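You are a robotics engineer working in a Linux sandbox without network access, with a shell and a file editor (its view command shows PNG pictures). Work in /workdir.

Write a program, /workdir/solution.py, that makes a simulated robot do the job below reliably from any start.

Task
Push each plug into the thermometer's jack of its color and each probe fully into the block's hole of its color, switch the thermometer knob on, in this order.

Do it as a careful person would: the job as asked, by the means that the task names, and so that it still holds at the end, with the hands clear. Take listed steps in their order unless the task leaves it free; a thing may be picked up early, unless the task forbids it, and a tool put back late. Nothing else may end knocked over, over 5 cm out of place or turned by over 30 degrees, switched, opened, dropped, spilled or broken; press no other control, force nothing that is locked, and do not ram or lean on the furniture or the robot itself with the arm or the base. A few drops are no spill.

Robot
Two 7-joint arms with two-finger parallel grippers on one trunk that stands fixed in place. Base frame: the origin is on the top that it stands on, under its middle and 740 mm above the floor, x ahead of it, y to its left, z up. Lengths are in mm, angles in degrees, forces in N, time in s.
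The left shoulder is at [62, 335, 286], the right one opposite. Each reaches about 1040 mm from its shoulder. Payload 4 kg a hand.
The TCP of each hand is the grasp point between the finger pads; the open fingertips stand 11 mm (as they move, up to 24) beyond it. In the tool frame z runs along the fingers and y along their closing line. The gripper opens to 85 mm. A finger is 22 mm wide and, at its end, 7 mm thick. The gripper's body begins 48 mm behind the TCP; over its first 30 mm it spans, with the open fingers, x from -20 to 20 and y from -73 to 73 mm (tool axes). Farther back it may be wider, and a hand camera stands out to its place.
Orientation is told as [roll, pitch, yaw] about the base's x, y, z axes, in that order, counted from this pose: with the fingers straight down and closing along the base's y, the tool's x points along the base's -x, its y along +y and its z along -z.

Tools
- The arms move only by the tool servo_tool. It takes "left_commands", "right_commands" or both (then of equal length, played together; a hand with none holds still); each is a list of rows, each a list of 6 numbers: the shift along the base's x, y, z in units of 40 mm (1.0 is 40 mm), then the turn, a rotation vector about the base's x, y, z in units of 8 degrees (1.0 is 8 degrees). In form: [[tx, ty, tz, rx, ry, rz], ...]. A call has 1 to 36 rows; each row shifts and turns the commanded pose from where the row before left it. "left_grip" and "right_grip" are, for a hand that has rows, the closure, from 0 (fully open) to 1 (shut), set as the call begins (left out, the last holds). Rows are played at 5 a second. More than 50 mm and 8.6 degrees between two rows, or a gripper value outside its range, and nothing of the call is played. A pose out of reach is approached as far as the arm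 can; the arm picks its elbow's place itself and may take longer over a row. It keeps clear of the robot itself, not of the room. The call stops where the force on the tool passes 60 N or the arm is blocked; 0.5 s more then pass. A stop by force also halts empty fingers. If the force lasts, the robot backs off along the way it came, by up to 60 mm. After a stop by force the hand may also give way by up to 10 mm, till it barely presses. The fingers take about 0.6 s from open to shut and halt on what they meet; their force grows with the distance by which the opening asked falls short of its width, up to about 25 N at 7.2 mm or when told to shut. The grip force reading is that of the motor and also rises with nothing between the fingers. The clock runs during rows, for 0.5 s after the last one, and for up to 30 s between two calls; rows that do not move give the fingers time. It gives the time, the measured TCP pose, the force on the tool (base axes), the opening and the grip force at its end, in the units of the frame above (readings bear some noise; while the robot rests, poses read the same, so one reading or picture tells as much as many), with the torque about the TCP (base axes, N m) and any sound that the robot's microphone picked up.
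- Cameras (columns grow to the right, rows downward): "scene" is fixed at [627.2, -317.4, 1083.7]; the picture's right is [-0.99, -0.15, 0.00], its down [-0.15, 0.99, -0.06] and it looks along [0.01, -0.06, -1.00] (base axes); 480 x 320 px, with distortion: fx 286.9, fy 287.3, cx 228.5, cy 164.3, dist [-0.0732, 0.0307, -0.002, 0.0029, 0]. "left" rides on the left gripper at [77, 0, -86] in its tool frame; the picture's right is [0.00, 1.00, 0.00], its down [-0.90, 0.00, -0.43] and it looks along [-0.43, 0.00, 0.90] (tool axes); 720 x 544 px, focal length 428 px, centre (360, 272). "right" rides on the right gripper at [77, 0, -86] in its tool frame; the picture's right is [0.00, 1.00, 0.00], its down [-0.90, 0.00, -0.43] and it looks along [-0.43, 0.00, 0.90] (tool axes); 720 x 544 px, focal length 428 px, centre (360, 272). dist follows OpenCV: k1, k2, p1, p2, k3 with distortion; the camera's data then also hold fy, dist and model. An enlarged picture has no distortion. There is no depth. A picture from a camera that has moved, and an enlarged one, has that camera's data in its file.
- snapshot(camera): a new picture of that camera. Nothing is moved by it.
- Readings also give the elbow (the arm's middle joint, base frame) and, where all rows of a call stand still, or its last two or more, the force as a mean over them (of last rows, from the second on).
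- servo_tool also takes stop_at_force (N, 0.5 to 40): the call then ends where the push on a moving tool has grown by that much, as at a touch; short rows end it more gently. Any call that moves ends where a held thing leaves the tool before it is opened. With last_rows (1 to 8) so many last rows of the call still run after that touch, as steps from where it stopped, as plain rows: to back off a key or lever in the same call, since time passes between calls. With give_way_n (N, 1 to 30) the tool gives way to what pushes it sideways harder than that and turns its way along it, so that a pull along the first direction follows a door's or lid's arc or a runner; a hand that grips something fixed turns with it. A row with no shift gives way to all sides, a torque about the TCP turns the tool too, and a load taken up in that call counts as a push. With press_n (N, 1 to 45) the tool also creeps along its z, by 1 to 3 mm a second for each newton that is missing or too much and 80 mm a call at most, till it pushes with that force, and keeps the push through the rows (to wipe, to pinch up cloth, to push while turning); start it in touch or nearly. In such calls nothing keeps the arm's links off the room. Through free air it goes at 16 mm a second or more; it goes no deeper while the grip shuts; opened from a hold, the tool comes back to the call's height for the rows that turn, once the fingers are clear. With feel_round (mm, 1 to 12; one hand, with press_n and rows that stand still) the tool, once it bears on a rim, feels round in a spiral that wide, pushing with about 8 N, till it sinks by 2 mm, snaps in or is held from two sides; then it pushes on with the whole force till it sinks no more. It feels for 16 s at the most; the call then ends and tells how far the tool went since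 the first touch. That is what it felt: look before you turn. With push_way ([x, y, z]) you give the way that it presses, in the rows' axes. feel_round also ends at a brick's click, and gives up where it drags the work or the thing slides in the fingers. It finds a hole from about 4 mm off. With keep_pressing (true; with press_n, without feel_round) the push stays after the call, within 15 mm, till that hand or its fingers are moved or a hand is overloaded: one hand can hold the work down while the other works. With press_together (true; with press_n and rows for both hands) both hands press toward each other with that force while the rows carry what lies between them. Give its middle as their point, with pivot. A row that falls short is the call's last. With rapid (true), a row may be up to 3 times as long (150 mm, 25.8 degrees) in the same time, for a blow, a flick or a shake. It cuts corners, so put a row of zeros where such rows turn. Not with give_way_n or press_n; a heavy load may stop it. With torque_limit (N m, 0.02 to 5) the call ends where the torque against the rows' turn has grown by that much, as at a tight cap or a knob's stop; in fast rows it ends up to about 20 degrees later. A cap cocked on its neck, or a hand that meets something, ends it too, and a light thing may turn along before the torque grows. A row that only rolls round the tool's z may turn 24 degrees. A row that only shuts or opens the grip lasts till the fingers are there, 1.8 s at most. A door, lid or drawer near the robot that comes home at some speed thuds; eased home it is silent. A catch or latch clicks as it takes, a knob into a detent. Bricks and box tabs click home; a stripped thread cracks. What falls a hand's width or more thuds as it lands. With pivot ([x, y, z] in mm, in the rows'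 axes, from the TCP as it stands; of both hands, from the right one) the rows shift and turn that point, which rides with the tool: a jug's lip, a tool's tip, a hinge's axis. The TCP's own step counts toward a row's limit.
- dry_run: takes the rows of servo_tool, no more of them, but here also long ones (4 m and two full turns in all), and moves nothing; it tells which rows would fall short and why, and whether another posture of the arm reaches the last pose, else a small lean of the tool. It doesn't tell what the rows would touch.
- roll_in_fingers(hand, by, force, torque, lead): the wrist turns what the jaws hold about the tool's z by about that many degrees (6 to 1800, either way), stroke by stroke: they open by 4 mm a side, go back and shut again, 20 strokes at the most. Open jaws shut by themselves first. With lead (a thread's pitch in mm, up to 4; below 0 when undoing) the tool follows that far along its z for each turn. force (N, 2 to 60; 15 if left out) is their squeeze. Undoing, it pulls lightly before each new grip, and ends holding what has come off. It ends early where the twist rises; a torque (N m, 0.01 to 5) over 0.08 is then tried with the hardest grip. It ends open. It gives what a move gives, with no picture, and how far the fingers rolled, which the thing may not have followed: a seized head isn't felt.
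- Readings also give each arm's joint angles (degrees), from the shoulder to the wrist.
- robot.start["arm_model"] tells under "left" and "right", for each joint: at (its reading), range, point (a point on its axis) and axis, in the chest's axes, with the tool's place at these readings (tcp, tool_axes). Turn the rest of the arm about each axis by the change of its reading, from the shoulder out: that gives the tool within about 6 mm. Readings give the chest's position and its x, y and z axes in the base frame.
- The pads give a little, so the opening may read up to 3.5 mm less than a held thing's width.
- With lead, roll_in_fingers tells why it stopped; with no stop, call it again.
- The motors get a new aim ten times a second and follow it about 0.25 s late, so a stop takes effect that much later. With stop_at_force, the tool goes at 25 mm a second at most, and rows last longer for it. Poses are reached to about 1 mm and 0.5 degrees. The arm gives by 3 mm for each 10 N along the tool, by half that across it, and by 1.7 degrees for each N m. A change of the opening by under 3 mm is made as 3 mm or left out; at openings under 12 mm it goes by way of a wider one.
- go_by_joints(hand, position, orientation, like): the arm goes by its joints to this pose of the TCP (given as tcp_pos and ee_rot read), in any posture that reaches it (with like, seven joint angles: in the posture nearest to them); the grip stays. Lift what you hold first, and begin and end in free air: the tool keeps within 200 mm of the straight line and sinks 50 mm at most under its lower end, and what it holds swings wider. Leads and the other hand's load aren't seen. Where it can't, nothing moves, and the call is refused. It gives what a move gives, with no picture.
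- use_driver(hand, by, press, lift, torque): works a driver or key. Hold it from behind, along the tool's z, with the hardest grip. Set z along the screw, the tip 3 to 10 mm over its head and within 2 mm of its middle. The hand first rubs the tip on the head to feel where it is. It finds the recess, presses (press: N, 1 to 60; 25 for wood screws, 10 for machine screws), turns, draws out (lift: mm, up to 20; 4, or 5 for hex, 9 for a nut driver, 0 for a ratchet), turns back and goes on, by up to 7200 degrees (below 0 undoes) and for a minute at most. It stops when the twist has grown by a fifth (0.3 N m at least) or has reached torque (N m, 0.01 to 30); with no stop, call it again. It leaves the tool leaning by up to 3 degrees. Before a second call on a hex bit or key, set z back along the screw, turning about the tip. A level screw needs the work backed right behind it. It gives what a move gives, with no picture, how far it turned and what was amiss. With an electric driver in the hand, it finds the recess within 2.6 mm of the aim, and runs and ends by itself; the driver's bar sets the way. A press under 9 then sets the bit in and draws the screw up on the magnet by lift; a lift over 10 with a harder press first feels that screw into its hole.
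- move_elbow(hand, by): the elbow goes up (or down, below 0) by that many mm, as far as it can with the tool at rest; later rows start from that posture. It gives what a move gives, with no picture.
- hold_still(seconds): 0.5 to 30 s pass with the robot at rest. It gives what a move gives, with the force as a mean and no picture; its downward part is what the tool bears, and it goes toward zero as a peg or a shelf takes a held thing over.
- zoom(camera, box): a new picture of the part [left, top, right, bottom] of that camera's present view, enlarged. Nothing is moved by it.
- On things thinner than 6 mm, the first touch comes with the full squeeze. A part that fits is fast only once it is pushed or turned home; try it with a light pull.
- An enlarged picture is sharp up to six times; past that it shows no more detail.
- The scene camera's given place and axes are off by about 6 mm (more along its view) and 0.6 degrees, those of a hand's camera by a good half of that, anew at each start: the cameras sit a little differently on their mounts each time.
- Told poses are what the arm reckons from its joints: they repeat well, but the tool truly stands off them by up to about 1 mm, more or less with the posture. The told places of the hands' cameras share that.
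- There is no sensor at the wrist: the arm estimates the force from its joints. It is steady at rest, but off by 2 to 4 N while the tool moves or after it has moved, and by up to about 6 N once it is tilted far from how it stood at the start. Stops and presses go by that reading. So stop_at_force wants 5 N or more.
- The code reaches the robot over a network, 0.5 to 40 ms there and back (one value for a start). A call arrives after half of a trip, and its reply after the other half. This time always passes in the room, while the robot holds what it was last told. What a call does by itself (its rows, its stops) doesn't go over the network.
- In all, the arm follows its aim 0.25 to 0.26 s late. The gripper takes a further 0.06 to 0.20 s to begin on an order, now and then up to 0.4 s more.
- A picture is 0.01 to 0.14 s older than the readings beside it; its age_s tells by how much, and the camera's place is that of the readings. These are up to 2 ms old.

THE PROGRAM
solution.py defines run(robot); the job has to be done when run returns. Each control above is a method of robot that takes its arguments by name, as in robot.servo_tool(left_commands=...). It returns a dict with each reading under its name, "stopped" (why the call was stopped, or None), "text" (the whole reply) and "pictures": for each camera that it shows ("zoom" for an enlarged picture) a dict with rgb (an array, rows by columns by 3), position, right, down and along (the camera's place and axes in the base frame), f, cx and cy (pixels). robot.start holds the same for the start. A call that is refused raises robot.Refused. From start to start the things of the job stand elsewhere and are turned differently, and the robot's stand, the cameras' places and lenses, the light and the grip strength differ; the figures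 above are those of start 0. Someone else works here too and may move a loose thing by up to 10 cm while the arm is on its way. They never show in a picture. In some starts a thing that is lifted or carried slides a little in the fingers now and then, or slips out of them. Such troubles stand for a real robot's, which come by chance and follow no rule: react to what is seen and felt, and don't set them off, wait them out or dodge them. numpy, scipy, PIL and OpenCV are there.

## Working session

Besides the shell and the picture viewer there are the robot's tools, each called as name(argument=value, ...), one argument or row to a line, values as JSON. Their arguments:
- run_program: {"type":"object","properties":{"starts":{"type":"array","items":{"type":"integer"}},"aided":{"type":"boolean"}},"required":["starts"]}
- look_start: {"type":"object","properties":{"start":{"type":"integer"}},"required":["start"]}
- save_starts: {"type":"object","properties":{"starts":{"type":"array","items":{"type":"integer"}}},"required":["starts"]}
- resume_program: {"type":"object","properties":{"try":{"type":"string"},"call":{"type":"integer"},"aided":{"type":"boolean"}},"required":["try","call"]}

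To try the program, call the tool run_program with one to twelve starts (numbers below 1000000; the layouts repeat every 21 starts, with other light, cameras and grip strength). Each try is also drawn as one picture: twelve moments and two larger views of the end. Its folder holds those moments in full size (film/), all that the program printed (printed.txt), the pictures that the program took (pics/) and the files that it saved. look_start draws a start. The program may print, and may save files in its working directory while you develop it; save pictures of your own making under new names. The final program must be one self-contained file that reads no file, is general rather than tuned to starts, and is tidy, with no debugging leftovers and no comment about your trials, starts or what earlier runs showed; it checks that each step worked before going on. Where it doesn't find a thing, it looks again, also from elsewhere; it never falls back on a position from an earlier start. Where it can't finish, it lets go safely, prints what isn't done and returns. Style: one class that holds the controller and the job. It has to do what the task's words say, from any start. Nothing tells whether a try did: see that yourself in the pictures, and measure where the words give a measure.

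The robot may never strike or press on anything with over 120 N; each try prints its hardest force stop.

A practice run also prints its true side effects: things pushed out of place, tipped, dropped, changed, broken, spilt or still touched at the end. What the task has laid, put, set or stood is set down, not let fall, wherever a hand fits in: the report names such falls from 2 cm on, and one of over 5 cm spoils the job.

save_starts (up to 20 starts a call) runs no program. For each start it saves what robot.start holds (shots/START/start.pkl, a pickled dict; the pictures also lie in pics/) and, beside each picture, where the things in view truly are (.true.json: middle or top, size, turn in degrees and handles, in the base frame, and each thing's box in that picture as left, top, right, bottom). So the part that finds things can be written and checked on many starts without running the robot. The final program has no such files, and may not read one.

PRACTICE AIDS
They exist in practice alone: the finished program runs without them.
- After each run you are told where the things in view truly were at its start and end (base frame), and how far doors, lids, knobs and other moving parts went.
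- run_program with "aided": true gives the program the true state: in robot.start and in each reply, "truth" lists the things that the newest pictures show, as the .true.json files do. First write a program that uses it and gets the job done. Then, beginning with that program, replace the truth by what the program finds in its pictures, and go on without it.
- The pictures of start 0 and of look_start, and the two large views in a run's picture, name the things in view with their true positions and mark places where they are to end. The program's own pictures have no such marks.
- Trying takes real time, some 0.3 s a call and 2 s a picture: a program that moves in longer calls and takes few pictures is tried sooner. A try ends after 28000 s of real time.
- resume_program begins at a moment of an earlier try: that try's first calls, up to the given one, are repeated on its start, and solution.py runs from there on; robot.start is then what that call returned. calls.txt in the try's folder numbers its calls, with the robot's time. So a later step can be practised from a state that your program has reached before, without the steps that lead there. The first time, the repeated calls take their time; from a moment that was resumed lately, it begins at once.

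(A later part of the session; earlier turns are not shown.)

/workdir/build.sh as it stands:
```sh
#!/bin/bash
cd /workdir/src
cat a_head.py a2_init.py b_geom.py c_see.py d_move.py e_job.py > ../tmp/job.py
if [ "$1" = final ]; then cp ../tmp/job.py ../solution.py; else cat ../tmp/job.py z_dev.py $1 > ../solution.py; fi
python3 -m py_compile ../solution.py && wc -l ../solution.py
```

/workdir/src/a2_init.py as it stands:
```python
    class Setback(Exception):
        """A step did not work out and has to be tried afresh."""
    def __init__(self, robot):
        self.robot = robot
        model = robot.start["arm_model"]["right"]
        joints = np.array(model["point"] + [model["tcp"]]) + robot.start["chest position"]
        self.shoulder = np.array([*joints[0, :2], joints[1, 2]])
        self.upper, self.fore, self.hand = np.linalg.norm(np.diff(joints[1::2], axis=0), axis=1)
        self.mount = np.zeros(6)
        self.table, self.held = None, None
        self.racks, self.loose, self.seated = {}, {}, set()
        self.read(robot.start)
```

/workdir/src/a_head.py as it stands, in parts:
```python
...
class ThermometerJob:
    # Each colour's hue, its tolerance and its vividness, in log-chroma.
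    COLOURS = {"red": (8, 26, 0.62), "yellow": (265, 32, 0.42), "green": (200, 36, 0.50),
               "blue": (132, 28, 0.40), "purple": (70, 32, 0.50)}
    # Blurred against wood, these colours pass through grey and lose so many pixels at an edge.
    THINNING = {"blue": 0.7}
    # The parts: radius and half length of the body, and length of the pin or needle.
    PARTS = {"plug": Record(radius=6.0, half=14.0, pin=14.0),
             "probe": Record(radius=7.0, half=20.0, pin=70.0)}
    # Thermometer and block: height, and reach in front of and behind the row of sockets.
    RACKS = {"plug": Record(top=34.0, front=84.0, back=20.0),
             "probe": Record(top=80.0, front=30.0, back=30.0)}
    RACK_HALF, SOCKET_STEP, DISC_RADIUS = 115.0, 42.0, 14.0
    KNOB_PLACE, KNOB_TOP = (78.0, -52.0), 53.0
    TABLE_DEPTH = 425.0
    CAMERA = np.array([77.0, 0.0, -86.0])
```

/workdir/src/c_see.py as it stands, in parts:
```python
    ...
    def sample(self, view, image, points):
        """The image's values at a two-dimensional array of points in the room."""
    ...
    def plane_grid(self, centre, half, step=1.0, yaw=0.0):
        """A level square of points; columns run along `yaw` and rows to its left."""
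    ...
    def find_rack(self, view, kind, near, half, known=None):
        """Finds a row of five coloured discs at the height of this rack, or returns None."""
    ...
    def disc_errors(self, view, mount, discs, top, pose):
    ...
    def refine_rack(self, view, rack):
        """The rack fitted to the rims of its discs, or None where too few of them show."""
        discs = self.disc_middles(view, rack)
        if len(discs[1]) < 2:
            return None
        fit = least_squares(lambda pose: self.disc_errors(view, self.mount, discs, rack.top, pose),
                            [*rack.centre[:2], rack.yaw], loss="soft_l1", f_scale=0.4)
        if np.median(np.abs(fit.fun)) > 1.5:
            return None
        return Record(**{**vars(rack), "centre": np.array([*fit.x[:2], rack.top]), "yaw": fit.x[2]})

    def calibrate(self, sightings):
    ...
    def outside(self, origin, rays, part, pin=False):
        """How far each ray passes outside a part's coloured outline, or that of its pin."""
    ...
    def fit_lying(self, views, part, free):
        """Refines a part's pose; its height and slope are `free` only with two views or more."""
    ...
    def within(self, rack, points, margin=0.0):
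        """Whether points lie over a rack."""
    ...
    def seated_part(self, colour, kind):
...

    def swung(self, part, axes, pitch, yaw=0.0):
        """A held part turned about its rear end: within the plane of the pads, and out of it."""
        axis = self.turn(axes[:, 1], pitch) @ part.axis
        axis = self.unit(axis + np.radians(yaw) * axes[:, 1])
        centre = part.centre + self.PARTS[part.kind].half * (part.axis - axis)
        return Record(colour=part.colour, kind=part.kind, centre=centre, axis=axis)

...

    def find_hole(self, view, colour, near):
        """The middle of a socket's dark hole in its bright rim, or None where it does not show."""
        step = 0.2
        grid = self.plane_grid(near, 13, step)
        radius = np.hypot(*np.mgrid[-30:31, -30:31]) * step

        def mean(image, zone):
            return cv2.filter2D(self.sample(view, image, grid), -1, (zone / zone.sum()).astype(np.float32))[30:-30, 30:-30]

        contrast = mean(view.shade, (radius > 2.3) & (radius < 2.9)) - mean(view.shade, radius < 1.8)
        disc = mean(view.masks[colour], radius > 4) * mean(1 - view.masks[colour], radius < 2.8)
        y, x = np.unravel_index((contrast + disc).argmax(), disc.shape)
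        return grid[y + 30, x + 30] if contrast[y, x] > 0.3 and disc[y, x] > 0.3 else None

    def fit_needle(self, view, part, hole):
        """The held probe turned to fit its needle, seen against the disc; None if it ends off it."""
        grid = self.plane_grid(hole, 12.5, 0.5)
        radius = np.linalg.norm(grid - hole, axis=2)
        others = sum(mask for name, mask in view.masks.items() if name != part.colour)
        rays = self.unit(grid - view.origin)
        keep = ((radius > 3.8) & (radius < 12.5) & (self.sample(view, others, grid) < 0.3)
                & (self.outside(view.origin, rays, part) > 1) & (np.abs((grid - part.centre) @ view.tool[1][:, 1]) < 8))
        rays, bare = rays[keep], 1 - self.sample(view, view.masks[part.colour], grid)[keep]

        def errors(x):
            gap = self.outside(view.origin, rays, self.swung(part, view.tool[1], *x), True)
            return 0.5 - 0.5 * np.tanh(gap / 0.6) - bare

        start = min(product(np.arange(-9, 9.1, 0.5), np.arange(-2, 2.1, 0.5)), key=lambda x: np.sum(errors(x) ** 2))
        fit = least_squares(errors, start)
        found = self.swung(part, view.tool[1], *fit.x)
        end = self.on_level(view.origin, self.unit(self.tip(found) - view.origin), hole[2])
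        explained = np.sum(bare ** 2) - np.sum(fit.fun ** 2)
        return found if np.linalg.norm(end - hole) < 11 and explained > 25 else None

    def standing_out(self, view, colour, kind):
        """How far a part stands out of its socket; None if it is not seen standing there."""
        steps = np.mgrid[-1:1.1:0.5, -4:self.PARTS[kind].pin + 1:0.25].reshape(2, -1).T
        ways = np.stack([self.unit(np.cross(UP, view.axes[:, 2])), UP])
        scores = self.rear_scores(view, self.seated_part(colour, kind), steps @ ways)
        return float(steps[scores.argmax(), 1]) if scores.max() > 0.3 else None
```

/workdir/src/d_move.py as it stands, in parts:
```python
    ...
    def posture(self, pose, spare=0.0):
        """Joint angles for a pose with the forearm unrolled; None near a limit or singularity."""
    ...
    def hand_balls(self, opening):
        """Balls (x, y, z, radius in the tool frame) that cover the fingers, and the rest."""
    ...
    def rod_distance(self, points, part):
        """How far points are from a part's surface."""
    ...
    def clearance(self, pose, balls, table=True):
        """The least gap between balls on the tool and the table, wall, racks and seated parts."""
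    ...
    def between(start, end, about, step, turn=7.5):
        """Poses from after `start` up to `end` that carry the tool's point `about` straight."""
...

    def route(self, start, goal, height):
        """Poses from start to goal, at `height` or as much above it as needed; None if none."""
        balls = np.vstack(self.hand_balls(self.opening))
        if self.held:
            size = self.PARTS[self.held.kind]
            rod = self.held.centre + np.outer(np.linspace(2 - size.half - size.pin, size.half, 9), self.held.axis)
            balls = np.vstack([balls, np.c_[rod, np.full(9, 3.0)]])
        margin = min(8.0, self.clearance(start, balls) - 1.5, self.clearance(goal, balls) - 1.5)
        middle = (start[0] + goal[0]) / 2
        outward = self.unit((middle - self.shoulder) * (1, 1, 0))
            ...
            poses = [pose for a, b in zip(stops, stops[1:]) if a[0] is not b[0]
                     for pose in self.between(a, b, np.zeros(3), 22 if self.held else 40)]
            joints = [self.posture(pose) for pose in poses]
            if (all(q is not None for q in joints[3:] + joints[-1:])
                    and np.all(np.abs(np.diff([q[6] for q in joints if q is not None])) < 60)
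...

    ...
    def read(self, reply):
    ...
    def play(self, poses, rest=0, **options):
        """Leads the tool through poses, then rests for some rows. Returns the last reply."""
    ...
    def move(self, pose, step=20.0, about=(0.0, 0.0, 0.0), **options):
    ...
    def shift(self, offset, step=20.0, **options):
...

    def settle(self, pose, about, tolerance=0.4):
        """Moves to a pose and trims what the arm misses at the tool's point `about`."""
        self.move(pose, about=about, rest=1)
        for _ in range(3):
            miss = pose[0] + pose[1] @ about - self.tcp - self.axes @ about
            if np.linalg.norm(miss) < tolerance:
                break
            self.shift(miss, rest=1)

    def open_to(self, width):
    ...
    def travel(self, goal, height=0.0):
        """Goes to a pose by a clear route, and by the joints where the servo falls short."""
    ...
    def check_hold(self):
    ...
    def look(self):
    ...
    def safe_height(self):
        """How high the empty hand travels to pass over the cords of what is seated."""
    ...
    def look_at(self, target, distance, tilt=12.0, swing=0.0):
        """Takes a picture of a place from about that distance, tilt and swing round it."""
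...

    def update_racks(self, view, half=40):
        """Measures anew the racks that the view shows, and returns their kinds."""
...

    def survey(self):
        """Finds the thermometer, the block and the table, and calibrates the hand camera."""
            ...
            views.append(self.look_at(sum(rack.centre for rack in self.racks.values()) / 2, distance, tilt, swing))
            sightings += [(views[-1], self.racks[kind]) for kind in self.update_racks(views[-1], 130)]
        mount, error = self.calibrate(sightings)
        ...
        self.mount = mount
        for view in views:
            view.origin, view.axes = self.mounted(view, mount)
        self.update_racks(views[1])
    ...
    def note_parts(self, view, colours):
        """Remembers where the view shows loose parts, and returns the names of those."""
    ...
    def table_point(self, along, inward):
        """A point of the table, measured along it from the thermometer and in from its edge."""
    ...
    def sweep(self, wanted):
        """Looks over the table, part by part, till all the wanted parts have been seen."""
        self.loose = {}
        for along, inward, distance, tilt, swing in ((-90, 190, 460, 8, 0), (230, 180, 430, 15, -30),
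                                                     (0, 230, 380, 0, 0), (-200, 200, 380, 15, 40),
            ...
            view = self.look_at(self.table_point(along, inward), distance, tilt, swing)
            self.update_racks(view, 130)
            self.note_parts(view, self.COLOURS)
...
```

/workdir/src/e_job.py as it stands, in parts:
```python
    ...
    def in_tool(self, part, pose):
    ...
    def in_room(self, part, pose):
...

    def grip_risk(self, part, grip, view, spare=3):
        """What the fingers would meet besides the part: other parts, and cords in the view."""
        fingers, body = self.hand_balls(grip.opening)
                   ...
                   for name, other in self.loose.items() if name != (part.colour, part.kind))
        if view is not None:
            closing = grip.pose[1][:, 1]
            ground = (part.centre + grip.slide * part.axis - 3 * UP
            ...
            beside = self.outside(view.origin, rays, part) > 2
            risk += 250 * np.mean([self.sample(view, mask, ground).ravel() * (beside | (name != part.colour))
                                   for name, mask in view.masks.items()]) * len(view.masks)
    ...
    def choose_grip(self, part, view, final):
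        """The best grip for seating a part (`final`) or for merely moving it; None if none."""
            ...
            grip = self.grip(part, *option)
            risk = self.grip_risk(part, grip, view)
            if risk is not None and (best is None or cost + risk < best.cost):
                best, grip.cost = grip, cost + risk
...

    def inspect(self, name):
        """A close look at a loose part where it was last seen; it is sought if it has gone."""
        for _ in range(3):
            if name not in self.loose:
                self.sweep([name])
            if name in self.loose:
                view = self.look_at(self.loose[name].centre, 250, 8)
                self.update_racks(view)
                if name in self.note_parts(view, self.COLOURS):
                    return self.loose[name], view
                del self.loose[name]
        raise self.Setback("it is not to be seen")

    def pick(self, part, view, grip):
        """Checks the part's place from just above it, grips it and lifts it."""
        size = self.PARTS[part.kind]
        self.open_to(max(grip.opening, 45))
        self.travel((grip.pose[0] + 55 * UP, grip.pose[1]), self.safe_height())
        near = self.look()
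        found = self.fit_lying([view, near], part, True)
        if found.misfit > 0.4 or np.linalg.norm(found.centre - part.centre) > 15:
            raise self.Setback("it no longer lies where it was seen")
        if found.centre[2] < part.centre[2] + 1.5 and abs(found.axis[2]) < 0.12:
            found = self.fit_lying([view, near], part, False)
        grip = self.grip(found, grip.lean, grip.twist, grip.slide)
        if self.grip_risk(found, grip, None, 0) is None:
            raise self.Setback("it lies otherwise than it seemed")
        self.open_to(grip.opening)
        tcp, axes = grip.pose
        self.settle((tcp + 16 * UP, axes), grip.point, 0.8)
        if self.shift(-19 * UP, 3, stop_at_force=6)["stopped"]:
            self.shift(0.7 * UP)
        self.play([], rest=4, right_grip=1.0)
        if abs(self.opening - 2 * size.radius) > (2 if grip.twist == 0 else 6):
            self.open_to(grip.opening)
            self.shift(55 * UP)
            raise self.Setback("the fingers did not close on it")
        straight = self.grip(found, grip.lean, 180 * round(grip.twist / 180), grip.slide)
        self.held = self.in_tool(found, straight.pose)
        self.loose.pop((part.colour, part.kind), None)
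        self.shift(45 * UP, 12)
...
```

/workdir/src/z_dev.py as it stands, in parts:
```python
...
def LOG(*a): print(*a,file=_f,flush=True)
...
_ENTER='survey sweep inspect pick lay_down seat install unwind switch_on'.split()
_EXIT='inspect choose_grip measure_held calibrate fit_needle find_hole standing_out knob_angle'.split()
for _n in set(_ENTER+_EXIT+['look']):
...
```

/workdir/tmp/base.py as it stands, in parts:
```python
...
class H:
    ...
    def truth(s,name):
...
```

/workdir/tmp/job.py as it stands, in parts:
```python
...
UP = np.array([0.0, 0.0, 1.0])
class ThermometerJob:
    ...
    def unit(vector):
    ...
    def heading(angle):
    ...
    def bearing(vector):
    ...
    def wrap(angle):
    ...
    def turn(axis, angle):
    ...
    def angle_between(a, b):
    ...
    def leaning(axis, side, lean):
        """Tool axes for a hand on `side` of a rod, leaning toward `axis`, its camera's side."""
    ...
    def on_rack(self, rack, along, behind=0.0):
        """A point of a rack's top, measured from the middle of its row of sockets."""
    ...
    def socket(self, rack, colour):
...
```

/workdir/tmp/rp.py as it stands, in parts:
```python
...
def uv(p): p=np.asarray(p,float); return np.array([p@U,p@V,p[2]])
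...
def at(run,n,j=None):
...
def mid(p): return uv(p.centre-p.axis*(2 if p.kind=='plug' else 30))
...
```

```bash
cd /workdir && python3 - <<'E'
import re
s=open('src/c_see.py').read()
# rack check
old=s[s.index("        fit = least_squares(lambda pose: self.disc_errors(view, self.mount, discs, rack.top, pose),"):s.index("        return Record(**{**vars(rack), \"centre\": np.array([*fit.x[:2], rack.top])")]
new='''        fit = least_squares(lambda pose: self.disc_errors(view, self.mount, discs, rack.top, pose),
                            [*rack.centre[:2], rack.yaw], loss="soft_l1", f_scale=0.4)
        misses = np.sort(np.linalg.norm(fit.fun.reshape(-1, 2), axis=1))
        if misses[-2 if len(misses) > 3 else -1] > 0.7 + 0.008 * np.ptp(discs[1]):
            return None
'''
s=s.replace(old,new)
old=s[s.index("    def swung(self"):s.index("    def find_hole(self")]
new='''    def fit_held(self, first, second, hole):
        """The held part, in the room, fitted to two views with different things behind it.

        Its body is the colour that both views share. A needle shows against the disc round `hole`.
        """
        part, axes = self.in_room(self.held, second.tool), second.tool[1]
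        half, origin = self.PARTS[part.kind].half, second.origin
        ways = np.stack([part.axis, axes[:, 1], np.cross(part.axis, axes[:, 1])])
        window, scale = np.s_[190:450:2, 310:410], np.linalg.norm(part.centre - origin) / second.f
        free = second.open[window].ravel() > 0
        rays = (second.rays[window].reshape(-1, 3) @ second.axes.T)[free]
        body = np.minimum(first.masks[part.colour], second.masks[part.colour])[window].ravel()[free]
        disc = self.plane_grid(hole, 12.5, 0.5)
        radius = np.linalg.norm(disc - hole, axis=2)
        others = sum(mask for name, mask in second.masks.items() if name != part.colour)
        shown = ((radius > 3.8) & (radius < 12.5) & (self.sample(second, second.open - others, disc) > 0.7)
                 & (part.kind == "probe"))
        disc_rays = self.unit(disc - origin)[shown]
        bare = 1 - self.sample(second, second.masks[part.colour], disc)[shown]

        def shape(x):
            axis = self.unit(self.turn(axes[:, 1], x[3]) @ part.axis + np.radians(x[4]) * axes[:, 1])
            return Record(colour=part.colour, kind=part.kind, axis=axis,
                          centre=part.centre + x[:3] @ ways + half * (part.axis - axis))

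        def errors(x, soft, keep, below):
            trial = shape(x)
            miss = 0.5 - 0.5 * np.tanh(self.outside(origin, rays[keep], trial) / soft) - body[keep]
            needle = 0.5 - 0.5 * np.tanh(self.outside(origin, disc_rays, trial, True) / soft) - bare
            # Between the pads the body mirrors the fingers, so missing colour counts less there.
            miss *= np.where((miss > 0) & (below[keep] > 2), 0.4, 1.0)
            return np.concatenate([1.4 * scale * miss, 0.5 * needle, x / (2.5, 2.0, 1.0, 5.0, 0.7)])

        fits = []
        for slide, pitch in product((0, -8, 8), (0, -6, 6, -15, 15, -28, 28)):
            x = np.array([slide, 0, 0, pitch, 0], float)
            for soft, margin in ((1.5, 9), (0.5, 3)):
                trial = shape(x)
                rear = trial.centre + half * trial.axis - origin
                below = rays @ np.cross(axes[:, 1], rear) * np.sign(np.cross(axes[:, 1], rear) @ second.axes[:, 1])
                keep = (self.outside(origin, rays, trial) < margin) & (below > -10)
                x = least_squares(errors, x, args=(soft, keep, below), method="lm", max_nfev=70,
                                  xtol=1e-3, ftol=1e-3).x
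            keep = (below > -10) | (self.outside(origin, rays, shape(x)) < 1)
            fits.append((np.sum(errors(x, 0.5, keep, below) ** 2), *x))
        return Record(**vars(shape(np.array(min(fits)[1:]))), misfit=min(fits)[0])

'''
s=s.replace(old,new)
old=s[s.index("    def fit_needle(self"):]
new='''    def standing_out(self, view, colour, kind):
        """How far a part stands out of its socket, by its rear end; None if it is not seen there."""
        size, part = self.PARTS[kind], self.seated_part(colour, kind)
        end = part.centre + (size.half - 1.5) * UP
        across = self.unit(np.cross(UP, view.origin - end))
        arc = np.radians(np.r_[-145:146:10])
        spokes = np.outer(np.cos(arc), np.cross(across, UP)) + np.outer(np.sin(arc), across)
        inner = np.vstack([end + (size.radius - 0.9) * spokes] + [
            end + rise * UP + side * width * across for side in (-1, 1) for rise, width in ((7, 2.2), (9, 1.8))])
        outer = inner + 1.6 * np.vstack([spokes, -across, -across, across, across])
        steps = np.mgrid[-1:1.1:0.5, -4:size.pin + 1:0.25].reshape(2, -1).T
        inner, outer = (points + (steps @ np.stack([across, UP]))[:, None] for points in (inner, outer))
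        edge = np.linalg.norm(self.sample(view, view.rgb, inner) - self.sample(view, view.rgb, outer), axis=2)
        inside, around = (self.sample(view, view.masks[colour], points) for points in (inner, outer))
        scores = (inside * (np.minimum(edge / 5, 1) + 1 - around)).mean(1) / 2
        return float(steps[scores.argmax(), 1]) if scores.max() > 0.3 else None
'''
s=s.replace(old,new)
open('src/c_see.py','w').write(s)
s=open('src/d_move.py').read()
old=s[s.index("    def update_racks(self"):s.index("    def survey(self")]
new='''    def update_racks(self, view):
        """Measures anew the racks that the view shows, and returns their kinds."""
        seen = set()
        for kind, rack in self.racks.items():
            for half in (10, 130):
                found = self.find_rack(view, kind, rack.centre, half, rack)
                found = found and self.refine_rack(view, found)
                if found:
                    self.racks[kind] = found
                    seen.add(kind)
                    break
        return seen

'''
s=s.replace(old,new).replace("self.update_racks(views[-1], 130)","self.update_racks(views[-1])").replace("self.update_racks(view, 130)","self.update_racks(view)")
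open('src/d_move.py','w').write(s)
E
./build.sh; cat > tmp/t5.py <<'E'
from rp import *
P={'009_start0':[28,175,434,475,644],'009_start4':[95,230,364,398,432,513,545,577],'009_start10':[29,378,411,577,614]}
import time
for run,ns in P.items():
    for n in ns:
        k,w=at(run,n); j,v=at(run,n+2); j.held=k.held; t=time.time()
        c=j.held.colour; hole=j.socket(j.racks[j.held.kind],c); h=j.find_hole(v,c,hole)
        p=j.fit_held(w,v,hole if h is None else h); p0=j.in_room(j.held,v.tool); T=j.truth[p.colour+' '+p.kind]
        print(run[9:],n,p.colour,p.kind,'m %.0f'%p.misfit,h is not None,'prior err',mid(p0)-uv(T['centre']),'err',mid(p)-uv(T['centre']),'tilt %.1f'%j.angle_between(p.axis,UP),T['tilt'],'%.1fs'%(time.time()-t))
E
python3 tmp/t5.py; cat > tmp/t6.py <<'E'
from rp import *
for run in sys.argv[1:]:
    st=sorted(glob.glob(f'runs/{run}/state_*.pkl'),key=lambda s:int(s.split('_')[-1][:-4]))
    o=[]
    for s in st[5::3]:
        n=s.split('_')[-1][:-4]; j,v=at(run,n); r=j.update_racks(v)
        o.append(n+''.join(k[1] for k in sorted(r))+('!%s'%uv(j.racks['plug'].centre) if uv(j.racks['plug'].centre)[1]>260 and 'plug' in r else ''))
    print(' '.join(o))
E
python3 tmp/t6.py 009_start0
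```

```text
1046 ../solution.py
0 28 green plug m 15 False prior err [0.4 1.8 2.3] err [1.4 1.2 1.9] tilt 13.5 14 0.6s
0 175 yellow plug m 16 True prior err [0.7 0.9 2.5] err [2.5 1.4 1.4] tilt 1.5 1 0.6s
0 434 blue probe m 24 True prior err [ 0.3  6.  -1.6] err [ 1.6  2.9 -2.6] tilt 0.8 2 0.7s
0 475 red probe m 34 True prior err [1.  1.4 0.3] err [ 2.3  2.3 -0.8] tilt 1.1 2 0.8s
0 644 green probe m 37 True prior err [0.4 4.1 2.5] err [2.1 1.1 3.6] tilt 4.7 7 0.7s
4 95 purple plug m 13 True prior err [ 0.6 -0.2  1.3] err [-0.3 -0.1  1.7] tilt 3.1 3 0.6s
4 230 red plug m 16 True prior err [-0.1  3.5 -0.2] err [-0.5  2.8 -3.5] tilt 4.0 5 0.8s
4 364 blue probe m 20 True prior err [0.3 4.6 0.6] err [ 0.1  1.6 -1.6] tilt 0.8 0 0.7s
4 398 blue probe m 23 True prior err [ 1.2  0.2 -0.4] err [ 0.7  0.9 -1.1] tilt 0.4 1 0.8s
4 432 red probe m 17 True prior err [0.8 0.5 1.7] err [0.5 0.8 0.3] tilt 0.2 1 0.7s
4 513 yellow probe m 15 True prior err [ 0.8 -1.4  0.9] err [ 0.3 -0.2  1.3] tilt 0.7 2 0.8s
4 545 purple probe m 30 True prior err [ 0.7 -0.4  1. ] err [0.3 0.2 0.1] tilt 0.5 1 0.6s
4 577 green probe m 44 True prior err [0.6 0.1 1.4] err [0.2 0.7 0.4] tilt 1.0 1 0.6s
10 29 green plug m 12 False prior err [0.4 0.2 1.2] err [ 0.7 -0.7 -0.2] tilt 8.3 7 0.6s
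10 378 blue plug m 22 True prior err [0.5 0.5 1.7] err [ 0.5 -0.1 -0.5] tilt 1.9 2 0.6s
10 411 blue probe m 25 True prior err [-0.3  0.4  1.1] err [-0.1  0.8 -0.9] tilt 0.7 1 0.7s
10 577 purple probe m 26 True prior err [-0.2  0.6  1.9] err [0.4 0.9 0. ] tilt 0.1 1 0.7s
10 614 green probe m 32 True prior err [-0.8  0.4  1.6] err [ 0.   0.7 -0.2] tilt 0.2 1 0.7s
014lr 021 035r 045lr 051lr 057lr 063lr 069lr 076lr 083 096r 106lr 112lr 118lr 124lr 130lr 137lr 143lr 149l 168 184r 194lr 200lr 206 224 240r 250lr 256lr 262lr 268lr 274lr 280lr 286lr 292lr 299lr 305lr 311 329 353lr 365r 373lr 379 385lr 391 397lr 403 409l 416lr 422l 434 447 455lr 461 468 484 494lr 500r 506l 513lr 519l 526lr 532 538lr 544 550lr 556 562lr 568 575lr 581 587lr 593 599lr 605 611lr 617 624lr 630 637 653 664lr 670r 676lr
```

```bash
cd /workdir && python3 - <<'E'
s=open('src/e_job.py').read()
head=s[:s.index("    def inspect(self")]
new='''    def inspect(self, name):
        """A close look at a loose part where it was last seen; it is sought if it has gone."""
        for _ in range(3):
            if name not in self.loose:
                self.sweep([name])
            if name in self.loose:
                view = self.look_at(self.loose[name].centre, 250, 8)
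                self.update_racks(view)
                if name in self.note_parts(view, self.COLOURS):
                    return self.loose[name], view
                del self.loose[name]
        raise self.Setback("it is not to be seen")

    def pick(self, part, view, grip):
        """Checks the part's place from just above it, grips it and lifts it."""
        size = self.PARTS[part.kind]
        self.open_to(max(grip.opening, 45))
        self.travel((grip.pose[0] + 55 * UP, grip.pose[1]), self.safe_height())
        near = self.look()
        found = self.fit_lying([view, near], part, True)
        if found.misfit > 0.4 or np.linalg.norm(found.centre - part.centre) > 15:
            raise self.Setback("it no longer lies where it was seen")
        if found.centre[2] < part.centre[2] + 1.5 and abs(found.axis[2]) < 0.12:
            found = self.fit_lying([view, near], part, False)
        grip = self.grip(found, grip.lean, grip.twist, grip.slide)
        if self.grip_risk(found, grip, [], 0) is None:
            raise self.Setback("it lies otherwise than it seemed")
        self.open_to(grip.opening)
        tcp, axes = grip.pose
        self.settle((tcp + 16 * UP, axes), grip.point)
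        if self.shift(-19 * UP, 3, stop_at_force=6)["stopped"]:
            self.shift(0.7 * UP)
        self.play([], rest=4, right_grip=1.0)
        if abs(self.opening - 2 * size.radius) > (2 if grip.twist == 0 else 6):
            self.open_to(grip.opening)
            self.shift(55 * UP)
            raise self.Setback("the fingers did not close on it")
        straight = self.grip(found, grip.lean, 180 * round(grip.twist / 180), grip.slide)
        self.held = self.in_tool(found, straight.pose)
        self.held.centre[2] += 1.0
        self.loose.pop((part.colour, part.kind), None)
        self.shift(45 * UP, 12)
        self.check_hold()

    def laying(self, part):
        """The grip in which the hand lays what it holds as `part`, as nearly as it can lean."""
        flipped = self.held.axis[0] < 0
        lean = np.degrees(np.arcsin(self.held.axis[2])) * (1 if flipped else -1)
        grip = self.grip(part, np.clip(lean, -55, 45), 180 * flipped, 0)
        grip.slide = float((grip.point - self.held.centre) @ self.held.axis)
        return self.grip(part, grip.lean, grip.twist, grip.slide)

    def lay_down(self):
        """Lays the held part on a free spot before the thermometer, where it can be regripped."""
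        size = self.PARTS[self.held.kind]
        now = self.in_room(self.held, (self.tcp, self.axes))
        cord = self.bearing(self.source - self.table_point(0, 60))
        spots = []
        for along, inward, yaw in product(range(-200, 161, 20), range(50, 111, 15), range(-15, 196, 15)):
            part = Record(colour=now.colour, kind=now.kind, axis=self.heading(self.table.yaw + yaw),
                          centre=self.table_point(along, inward) + size.radius * UP)
            line = part.centre + np.outer(np.linspace(-size.half - size.pin, size.half + 35, 12), part.axis)
            edge = ((line - self.table.front) @ self.table.inward).min()
            if edge < 25 or any(self.within(rack, line, 22).any() for rack in self.racks.values()):
                continue
            crowd = sum(max(0, 35 - self.rod_distance(line, other).min()) for other in self.loose.values())
            spots.append((0.5 * abs(self.wrap(self.table.yaw + yaw - cord)) + 2 * crowd + max(0, 55 - edge)
                          + 0.12 * np.linalg.norm(part.centre - self.source), len(spots), part))
        best = None
        for cost, _, part in sorted(spots):
            if best and cost >= best[0]:
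                break
            turned = [Record(**{**vars(part), "axis": self.turn(UP, angle) @ part.axis}) for angle in (-20, 0, 20)]
            grips = [self.grip(other, 28, 0, 6) for other in turned] + [self.laying(part)]
            risks = [self.grip_risk(other, grip, self.overview) for other, grip in zip(turned + [part], grips)]
            if None in risks or best and cost + np.mean(risks) >= best[0]:
                continue
            above = grips[-1].pose[0] + 30 * UP, grips[-1].pose[1]
            if self.route((self.tcp, self.axes), above, self.CARRY_HEIGHT[part.kind]):
                best = cost + np.mean(risks), part, above
        if best is None:
            raise self.Setback("there is no free spot to lay it down")
        _, part, above = best
        self.travel(above, self.CARRY_HEIGHT[part.kind])
        self.shift(-36 * UP, 3, stop_at_force=6)
        self.loose[part.colour, part.kind], self.held = part, None
        self.open_to(2 * size.radius + 14)
        self.shift(-70 * self.axes[:, 2] + 20 * UP)

    # ------------------------------------------------------------------ seating

    def tip(self, part):
        size = self.PARTS[part.kind]
        return part.centre - (size.half + size.pin) * part.axis

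    def tip_height(self, hole):
        return (self.tcp + self.axes @ self.tip(self.held))[2] - hole[2]

    def upright(self, point, back):
        """The pose that stands the held part upright, tip at a point, with the hand toward `back`."""
        side = self.unit(np.cross((0, 1, 0), self.held.axis))
        axes = (np.stack([UP, back, np.cross(UP, back)], 1)
                @ np.stack([self.held.axis, side, np.cross(self.held.axis, side)]))
        return point - axes @ self.tip(self.held), axes

    def approach_side(self, hole):
        """The level direction from which the hand best comes to a socket."""
        balls = np.vstack(self.hand_balls(2 * self.PARTS[self.held.kind].radius + 12))
        options = []
        for swing in range(-40, 61, 10):
            back = self.heading(self.racks[self.held.kind].yaw - 90 + swing)
            poses = [self.upright(hole + offset, back) for offset in
                     (-self.PARTS[self.held.kind].pin * UP, 30 * UP, 60 * UP + 60 * back)]
            gap = self.clearance((poses[0][0] + 2 * UP, poses[0][1]), balls)
            if gap > -3 and all(self.posture(pose, 10) is not None for pose in poses):
                options.append((abs(swing) + 12 * max(0, 3 - gap), swing, back))
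        if not options:
            raise self.Setback("the hand cannot come to its socket")
        return min(options)[2]

    def aim(self):
        """Brings the held part's tip just over its socket, and returns the socket's place."""
        colour, kind = self.held.colour, self.held.kind
        for height, distance in ((60, 60), (110, 110), (170, 150)):
            hole = self.socket(self.racks[kind], colour)
            back = self.approach_side(hole)
            self.travel(self.upright(hole + height * UP + distance * back, back), self.CARRY_HEIGHT[kind])
            first = self.look()
            if kind in self.update_racks(first):
                break
        else:
            raise self.Setback("its socket is not to be seen")
        hole = self.socket(self.racks[kind], colour)
        for _ in range(4):
            back = self.approach_side(hole)
            offset = 7 * np.cross(UP, back) + 5 * back if kind == "probe" else -4 * back
            self.travel(self.upright(hole + 24 * UP + offset, back), self.tcp[2])
            second = self.look()
            seen = self.find_hole(second, colour, hole)
            hole = hole if seen is None else seen
            before, part = self.tip(self.held), self.fit_held(first, second, hole)
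            if part.misfit > 90:
                raise self.Setback("it does not sit well in the fingers")
            self.held = self.in_tool(part, second.tool)
            if np.linalg.norm(self.tip(self.held) - before) < 5:
                break
        self.move(self.upright(hole + 15 * UP, back), about=self.tip(self.held))
        if not self.shift(-11 * UP, 2, stop_at_force=6)["stopped"]:
            self.settle(self.upright(hole + 4 * UP, back), self.tip(self.held))
        return hole

    def push_in(self, hole):
        """Feels the held part into the hole below it and presses it home. True if it got there."""
        size, down = self.PARTS[self.held.kind], [0, 0, -1]
        replies = [self.shift(-(self.tip_height(hole) + 9) * UP, 2, stop_at_force=6)]
        if replies[-1]["stopped"] and self.tip_height(hole) > -6:
            rim = self.tcp[2]
            replies.append(self.play([], rest=3, press_n=12, feel_round=4, push_way=down))
            if not replies[-1]["stopped"] or rim - self.tcp[2] < 3:
                return False
        if self.held.kind == "probe":
            replies.append(self.shift(-(self.tip_height(hole) + size.pin) * UP, 4, stop_at_force=12))
        for _ in range(4):
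            height = self.tcp[2]
            replies.append(self.play([], rest=8, press_n=20, push_way=down))
            if height - self.tcp[2] < 8 and replies[-1]["right_force"][2] > 12:
                break
        return any("snap" in reply["text"] for reply in replies)

    def seat(self):
        """Stands the held part over its socket, pushes it home and lets go of it."""
        colour, kind = self.held.colour, self.held.kind
        for _ in range(3):
            hole = self.aim()
            if self.push_in(hole):
                break
            out = self.standing_out(self.look(), colour, kind)
            if out is not None and abs(out) < 2.5 and self.tip_height(hole) < 3 - self.PARTS[kind].pin:
                break
            self.shift((25 - self.tip_height(hole)) * UP, 6)
            self.check_hold()
        else:
            raise self.Setback("it does not go in")
        self.held = None
        self.seated.add((colour, kind))
        self.open_to(2 * self.PARTS[kind].radius + 13)
        self.shift(-50 * self.axes[:, 2])
        view = self.look()
        self.shift(-60 * self.axes[:, 2])
        self.update_racks(view)
        self.standing_out(view, colour, kind)

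    def install(self, name):
        """Seats one part, after laying it down in a better place where that is needed."""
        for _ in range(4):
            part, view = self.inspect(name)
            final = self.choose_grip(part, view, True)
            grip = final or self.choose_grip(part, view, False)
            if grip is None:
                raise self.Setback("there is no way to grip it")
            self.source = part.centre + 60 * part.axis
            self.pick(part, view, grip)
            if final:
                return self.seat()
            self.lay_down()
        raise self.Setback("it does not come to lie well")

    def install_all(self, kind, colours):
        """Seats the parts of one kind; one that gives trouble waits till the others have had a turn."""
        waiting, setbacks = [(colour, kind) for colour in colours], 0
        while waiting:
            name = waiting.pop(0)
            try:
                self.open_to(85)
                self.sweep([name])
                self.install(name)
            except self.Setback as trouble:
                print(*name, trouble)
                setbacks += 1
                if setbacks > 6:
                    raise
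                if self.held:
                    self.lay_down()
                waiting.append(name)

    # ------------------------------------------------------------------ the knob

    def find_knob(self):
        """The knob's top, and how far it is turned from ON, by the white mark on its bar."""
        meter = self.racks["plug"]
        view = self.look_at(self.on_rack(meter, *self.KNOB_PLACE), 230, 10)
        self.update_racks(view)
        meter = self.racks["plug"]
        top = self.on_rack(meter, *self.KNOB_PLACE) + (self.KNOB_TOP - meter.top) * UP
        centres = self.plane_grid(top, 3, 0.5).reshape(-1, 1, 3)
        best = (0.0,)
        for angle in range(-30, 121):
            along, across = self.heading(meter.yaw + angle), self.heading(meter.yaw + angle + 90)
            line = centres + np.outer(np.arange(3, 12.5), along)
            mark, left, right = (self.sample(view, view.shade, line + side * across) for side in (0, 3, -3))
            contrast = np.minimum(mark - np.maximum(left, right), 1.5).mean(1)
            best = max(best, (contrast.max(), angle, *centres[contrast.argmax(), 0]))
        if best[0] < 0.3:
            raise self.Setback("the knob's mark is not to be seen")
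        return top, best[1]

    def switch_on(self):
        """Turns the knob by its bar till its mark points at ON."""
        for _ in range(4):
            self.open_to(85)
            top, angle = self.find_knob()
            if abs(angle) < 10:
                return
            self.open_to(30)
            for flip in (0, 180):
                poses = [(top + 17 * UP, self.leaning(self.heading(self.racks["plug"].yaw + flip + now), UP, 0))
                         for now in (angle, -4)]
                if all(self.posture(pose, 10) is not None for pose in poses):
                    break
            self.travel((poses[0][0] + 45 * UP, poses[0][1]), self.safe_height())
            self.settle((poses[0][0] + 14 * UP, poses[0][1]), np.zeros(3))
            self.look()
            if not self.shift(-14 * UP, 3, stop_at_force=6)["stopped"]:
                self.play([], rest=4, right_grip=1.0)
                self.play(self.between((self.tcp, self.axes), poses[1], np.zeros(3), 20, 4), torque_limit=0.5)
                self.open_to(30)
            self.shift(70 * UP)
        raise self.Setback("the knob does not turn to ON")

    def run(self):
        self.robot.go_by_joints(hand="left", position=[150, 20, 420], orientation=[0, 0, -30],
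                                like=[70, 0, 0, 100, 0, 80, 120])
        self.survey()
        order = ("green", "purple", "yellow", "red", "blue")
        self.install_all("plug", order)
        self.install_all("probe", order[::-1])
        self.switch_on()


def run(robot):
    ThermometerJob(robot).run()
'''
head=head.replace('''    def grip_risk(self, part, grip, view, spare=3):
        """What the fingers would meet besides the part: other parts, and cords in the view."""''','''    def grip_risk(self, part, grip, views, spare=3):
        """What the fingers would meet besides the part: other parts, and cords in the views."""''').replace("        if view is not None:\n","        for view in views:\n").replace("risk += 250 * np.mean(","risk += 250 / len(views) * np.mean(").replace("self.grip_risk(part, grip, view)\n","self.grip_risk(part, grip, [view])\n")
open('src/e_job.py','w').write(head+new)

s=open('src/d_move.py').read()
s=s.replace('''    def settle(self, pose, about, tolerance=0.4):
        """Moves to a pose and trims what the arm misses at the tool's point `about`."""
        self.move(pose, about=about, rest=1)
        for _ in range(3):
            miss = pose[0] + pose[1] @ about - self.tcp - self.axes @ about
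            if np.linalg.norm(miss) < tolerance:
                break
''','''    def settle(self, pose, about):
        """Moves to a pose and trims what the arm misses sideways at the tool's point `about`."""
        self.move(pose, about=about, rest=1)
        for _ in range(2):
            miss = (pose[0] + pose[1] @ about - self.tcp - self.axes @ about) * (1, 1, 0)
            if np.linalg.norm(miss) < 0.8:
                break
''')
s=s.replace('''                     for pose in self.between(a, b, np.zeros(3), 22 if self.held else 40)]
''','''                     for pose in self.between(a, b, np.zeros(3), 22 if self.held else 40)]
            poses = self.on_leash(poses, start)
''')
s=s.replace('''    def route(self''','''    def on_leash(self, poses, start):
        """The poses, drawn in so that a held probe does not pull on its seated plug."""
        if not self.held or (self.held.colour, "plug") not in self.seated:
            return poses
        anchor = self.socket(self.racks["plug"], self.held.colour) + 40 * UP
        offsets = [tcp + axes @ (self.held.centre + 30 * self.held.axis) - anchor for tcp, axes in poses + [start]]
        limit = max(self.SLACK_REACH, *np.linalg.norm(offsets[-2:], axis=1))
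        drawn = []
        for (tcp, axes), offset in zip(poses, offsets):
            excess = np.linalg.norm(offset[:2]) - np.sqrt(max(limit ** 2 - offset[2] ** 2, 0))
            drawn.append((tcp - max(excess, 0) * self.unit(offset * (1, 1, 0)), axes))
        return drawn

    def route(self''')
s=s.replace("        self.loose = {}\n","        self.loose, self.overview = {}, []\n").replace("            self.note_parts(view, self.COLOURS)\n            if set(wanted)","            self.note_parts(view, self.COLOURS)\n            self.overview.append(view)\n            if set(wanted)")
open('src/d_move.py','w').write(s)
s=open('src/a_head.py').read()
s=s.replace("    TABLE_DEPTH = 425.0\n","    TABLE_DEPTH = 425.0\n    # How far apart a lead's ends may be with its cord slack, and how high the parts are carried.\n    SLACK_REACH, CARRY_HEIGHT = 270.0, {\"plug\": 110.0, \"probe\": 190.0}\n")
open('src/a_head.py','w').write(s)
s=open('src/a2_init.py').read()
s=s.replace("self.table, self.held = None, None","self.table, self.held, self.source, self.overview = None, None, None, []")
open('src/a2_init.py','w').write(s)
s=open('src/z_dev.py').read()
s=s.replace("measure_held calibrate fit_needle find_hole standing_out knob_angle","fit_held calibrate find_hole standing_out find_knob push_in")
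open('src/z_dev.py','w').write(s)
E
cat > src/x_order.py <<'E'

def _run(self):
    self.robot.go_by_joints(hand="left", position=[150, 20, 420], orientation=[0, 0, -30], like=[70, 0, 0, 100, 0, 80, 120])
    self.survey()
    k=int(abs(self.racks['plug'].centre[0])*10)%3
    order=[("green", "purple", "yellow", "red", "blue"),("yellow","red","blue","green","purple"),("green","yellow","blue","red","purple")][k]
    print(order)
    self.install_all("plug", order)
    self.open_to(85); self.sweep([('none','probe')][:0]); self.look_at(self.table_point(120,180),380,15,-20); LOG('PLUGS DONE',self.robot.n)
    self.install_all("probe", order[::-1])
    self.switch_on()
ThermometerJob.run=_run
E
./build.sh x_order.py; sed -n 1,200p src/e_job.py | grep -n "def " | head -30
```

```text
1160 ../solution.py
3:    def grip(self, part, lean, twist, slide):
16:    def in_tool(self, part, pose):
20:    def in_room(self, part, pose):
24:    def grip_risk(self, part, grip, views, spare=3):
46:    def choose_grip(self, part, view, final):
68:    def inspect(self, name):
81:    def pick(self, part, view, grip):
112:    def laying(self, part):
120:    def lay_down(self):
159:    def tip(self, part):
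163:    def tip_height(self, hole):
166:    def upright(self, point, back):
173:    def approach_side(self, hole):
188:    def aim(self):
```

```bash
cd /workdir && sed -i '/self.held.centre\[2\] += 1.0/d' src/e_job.py && ./build.sh x_order.py
```

```text
1159 ../solution.py
```

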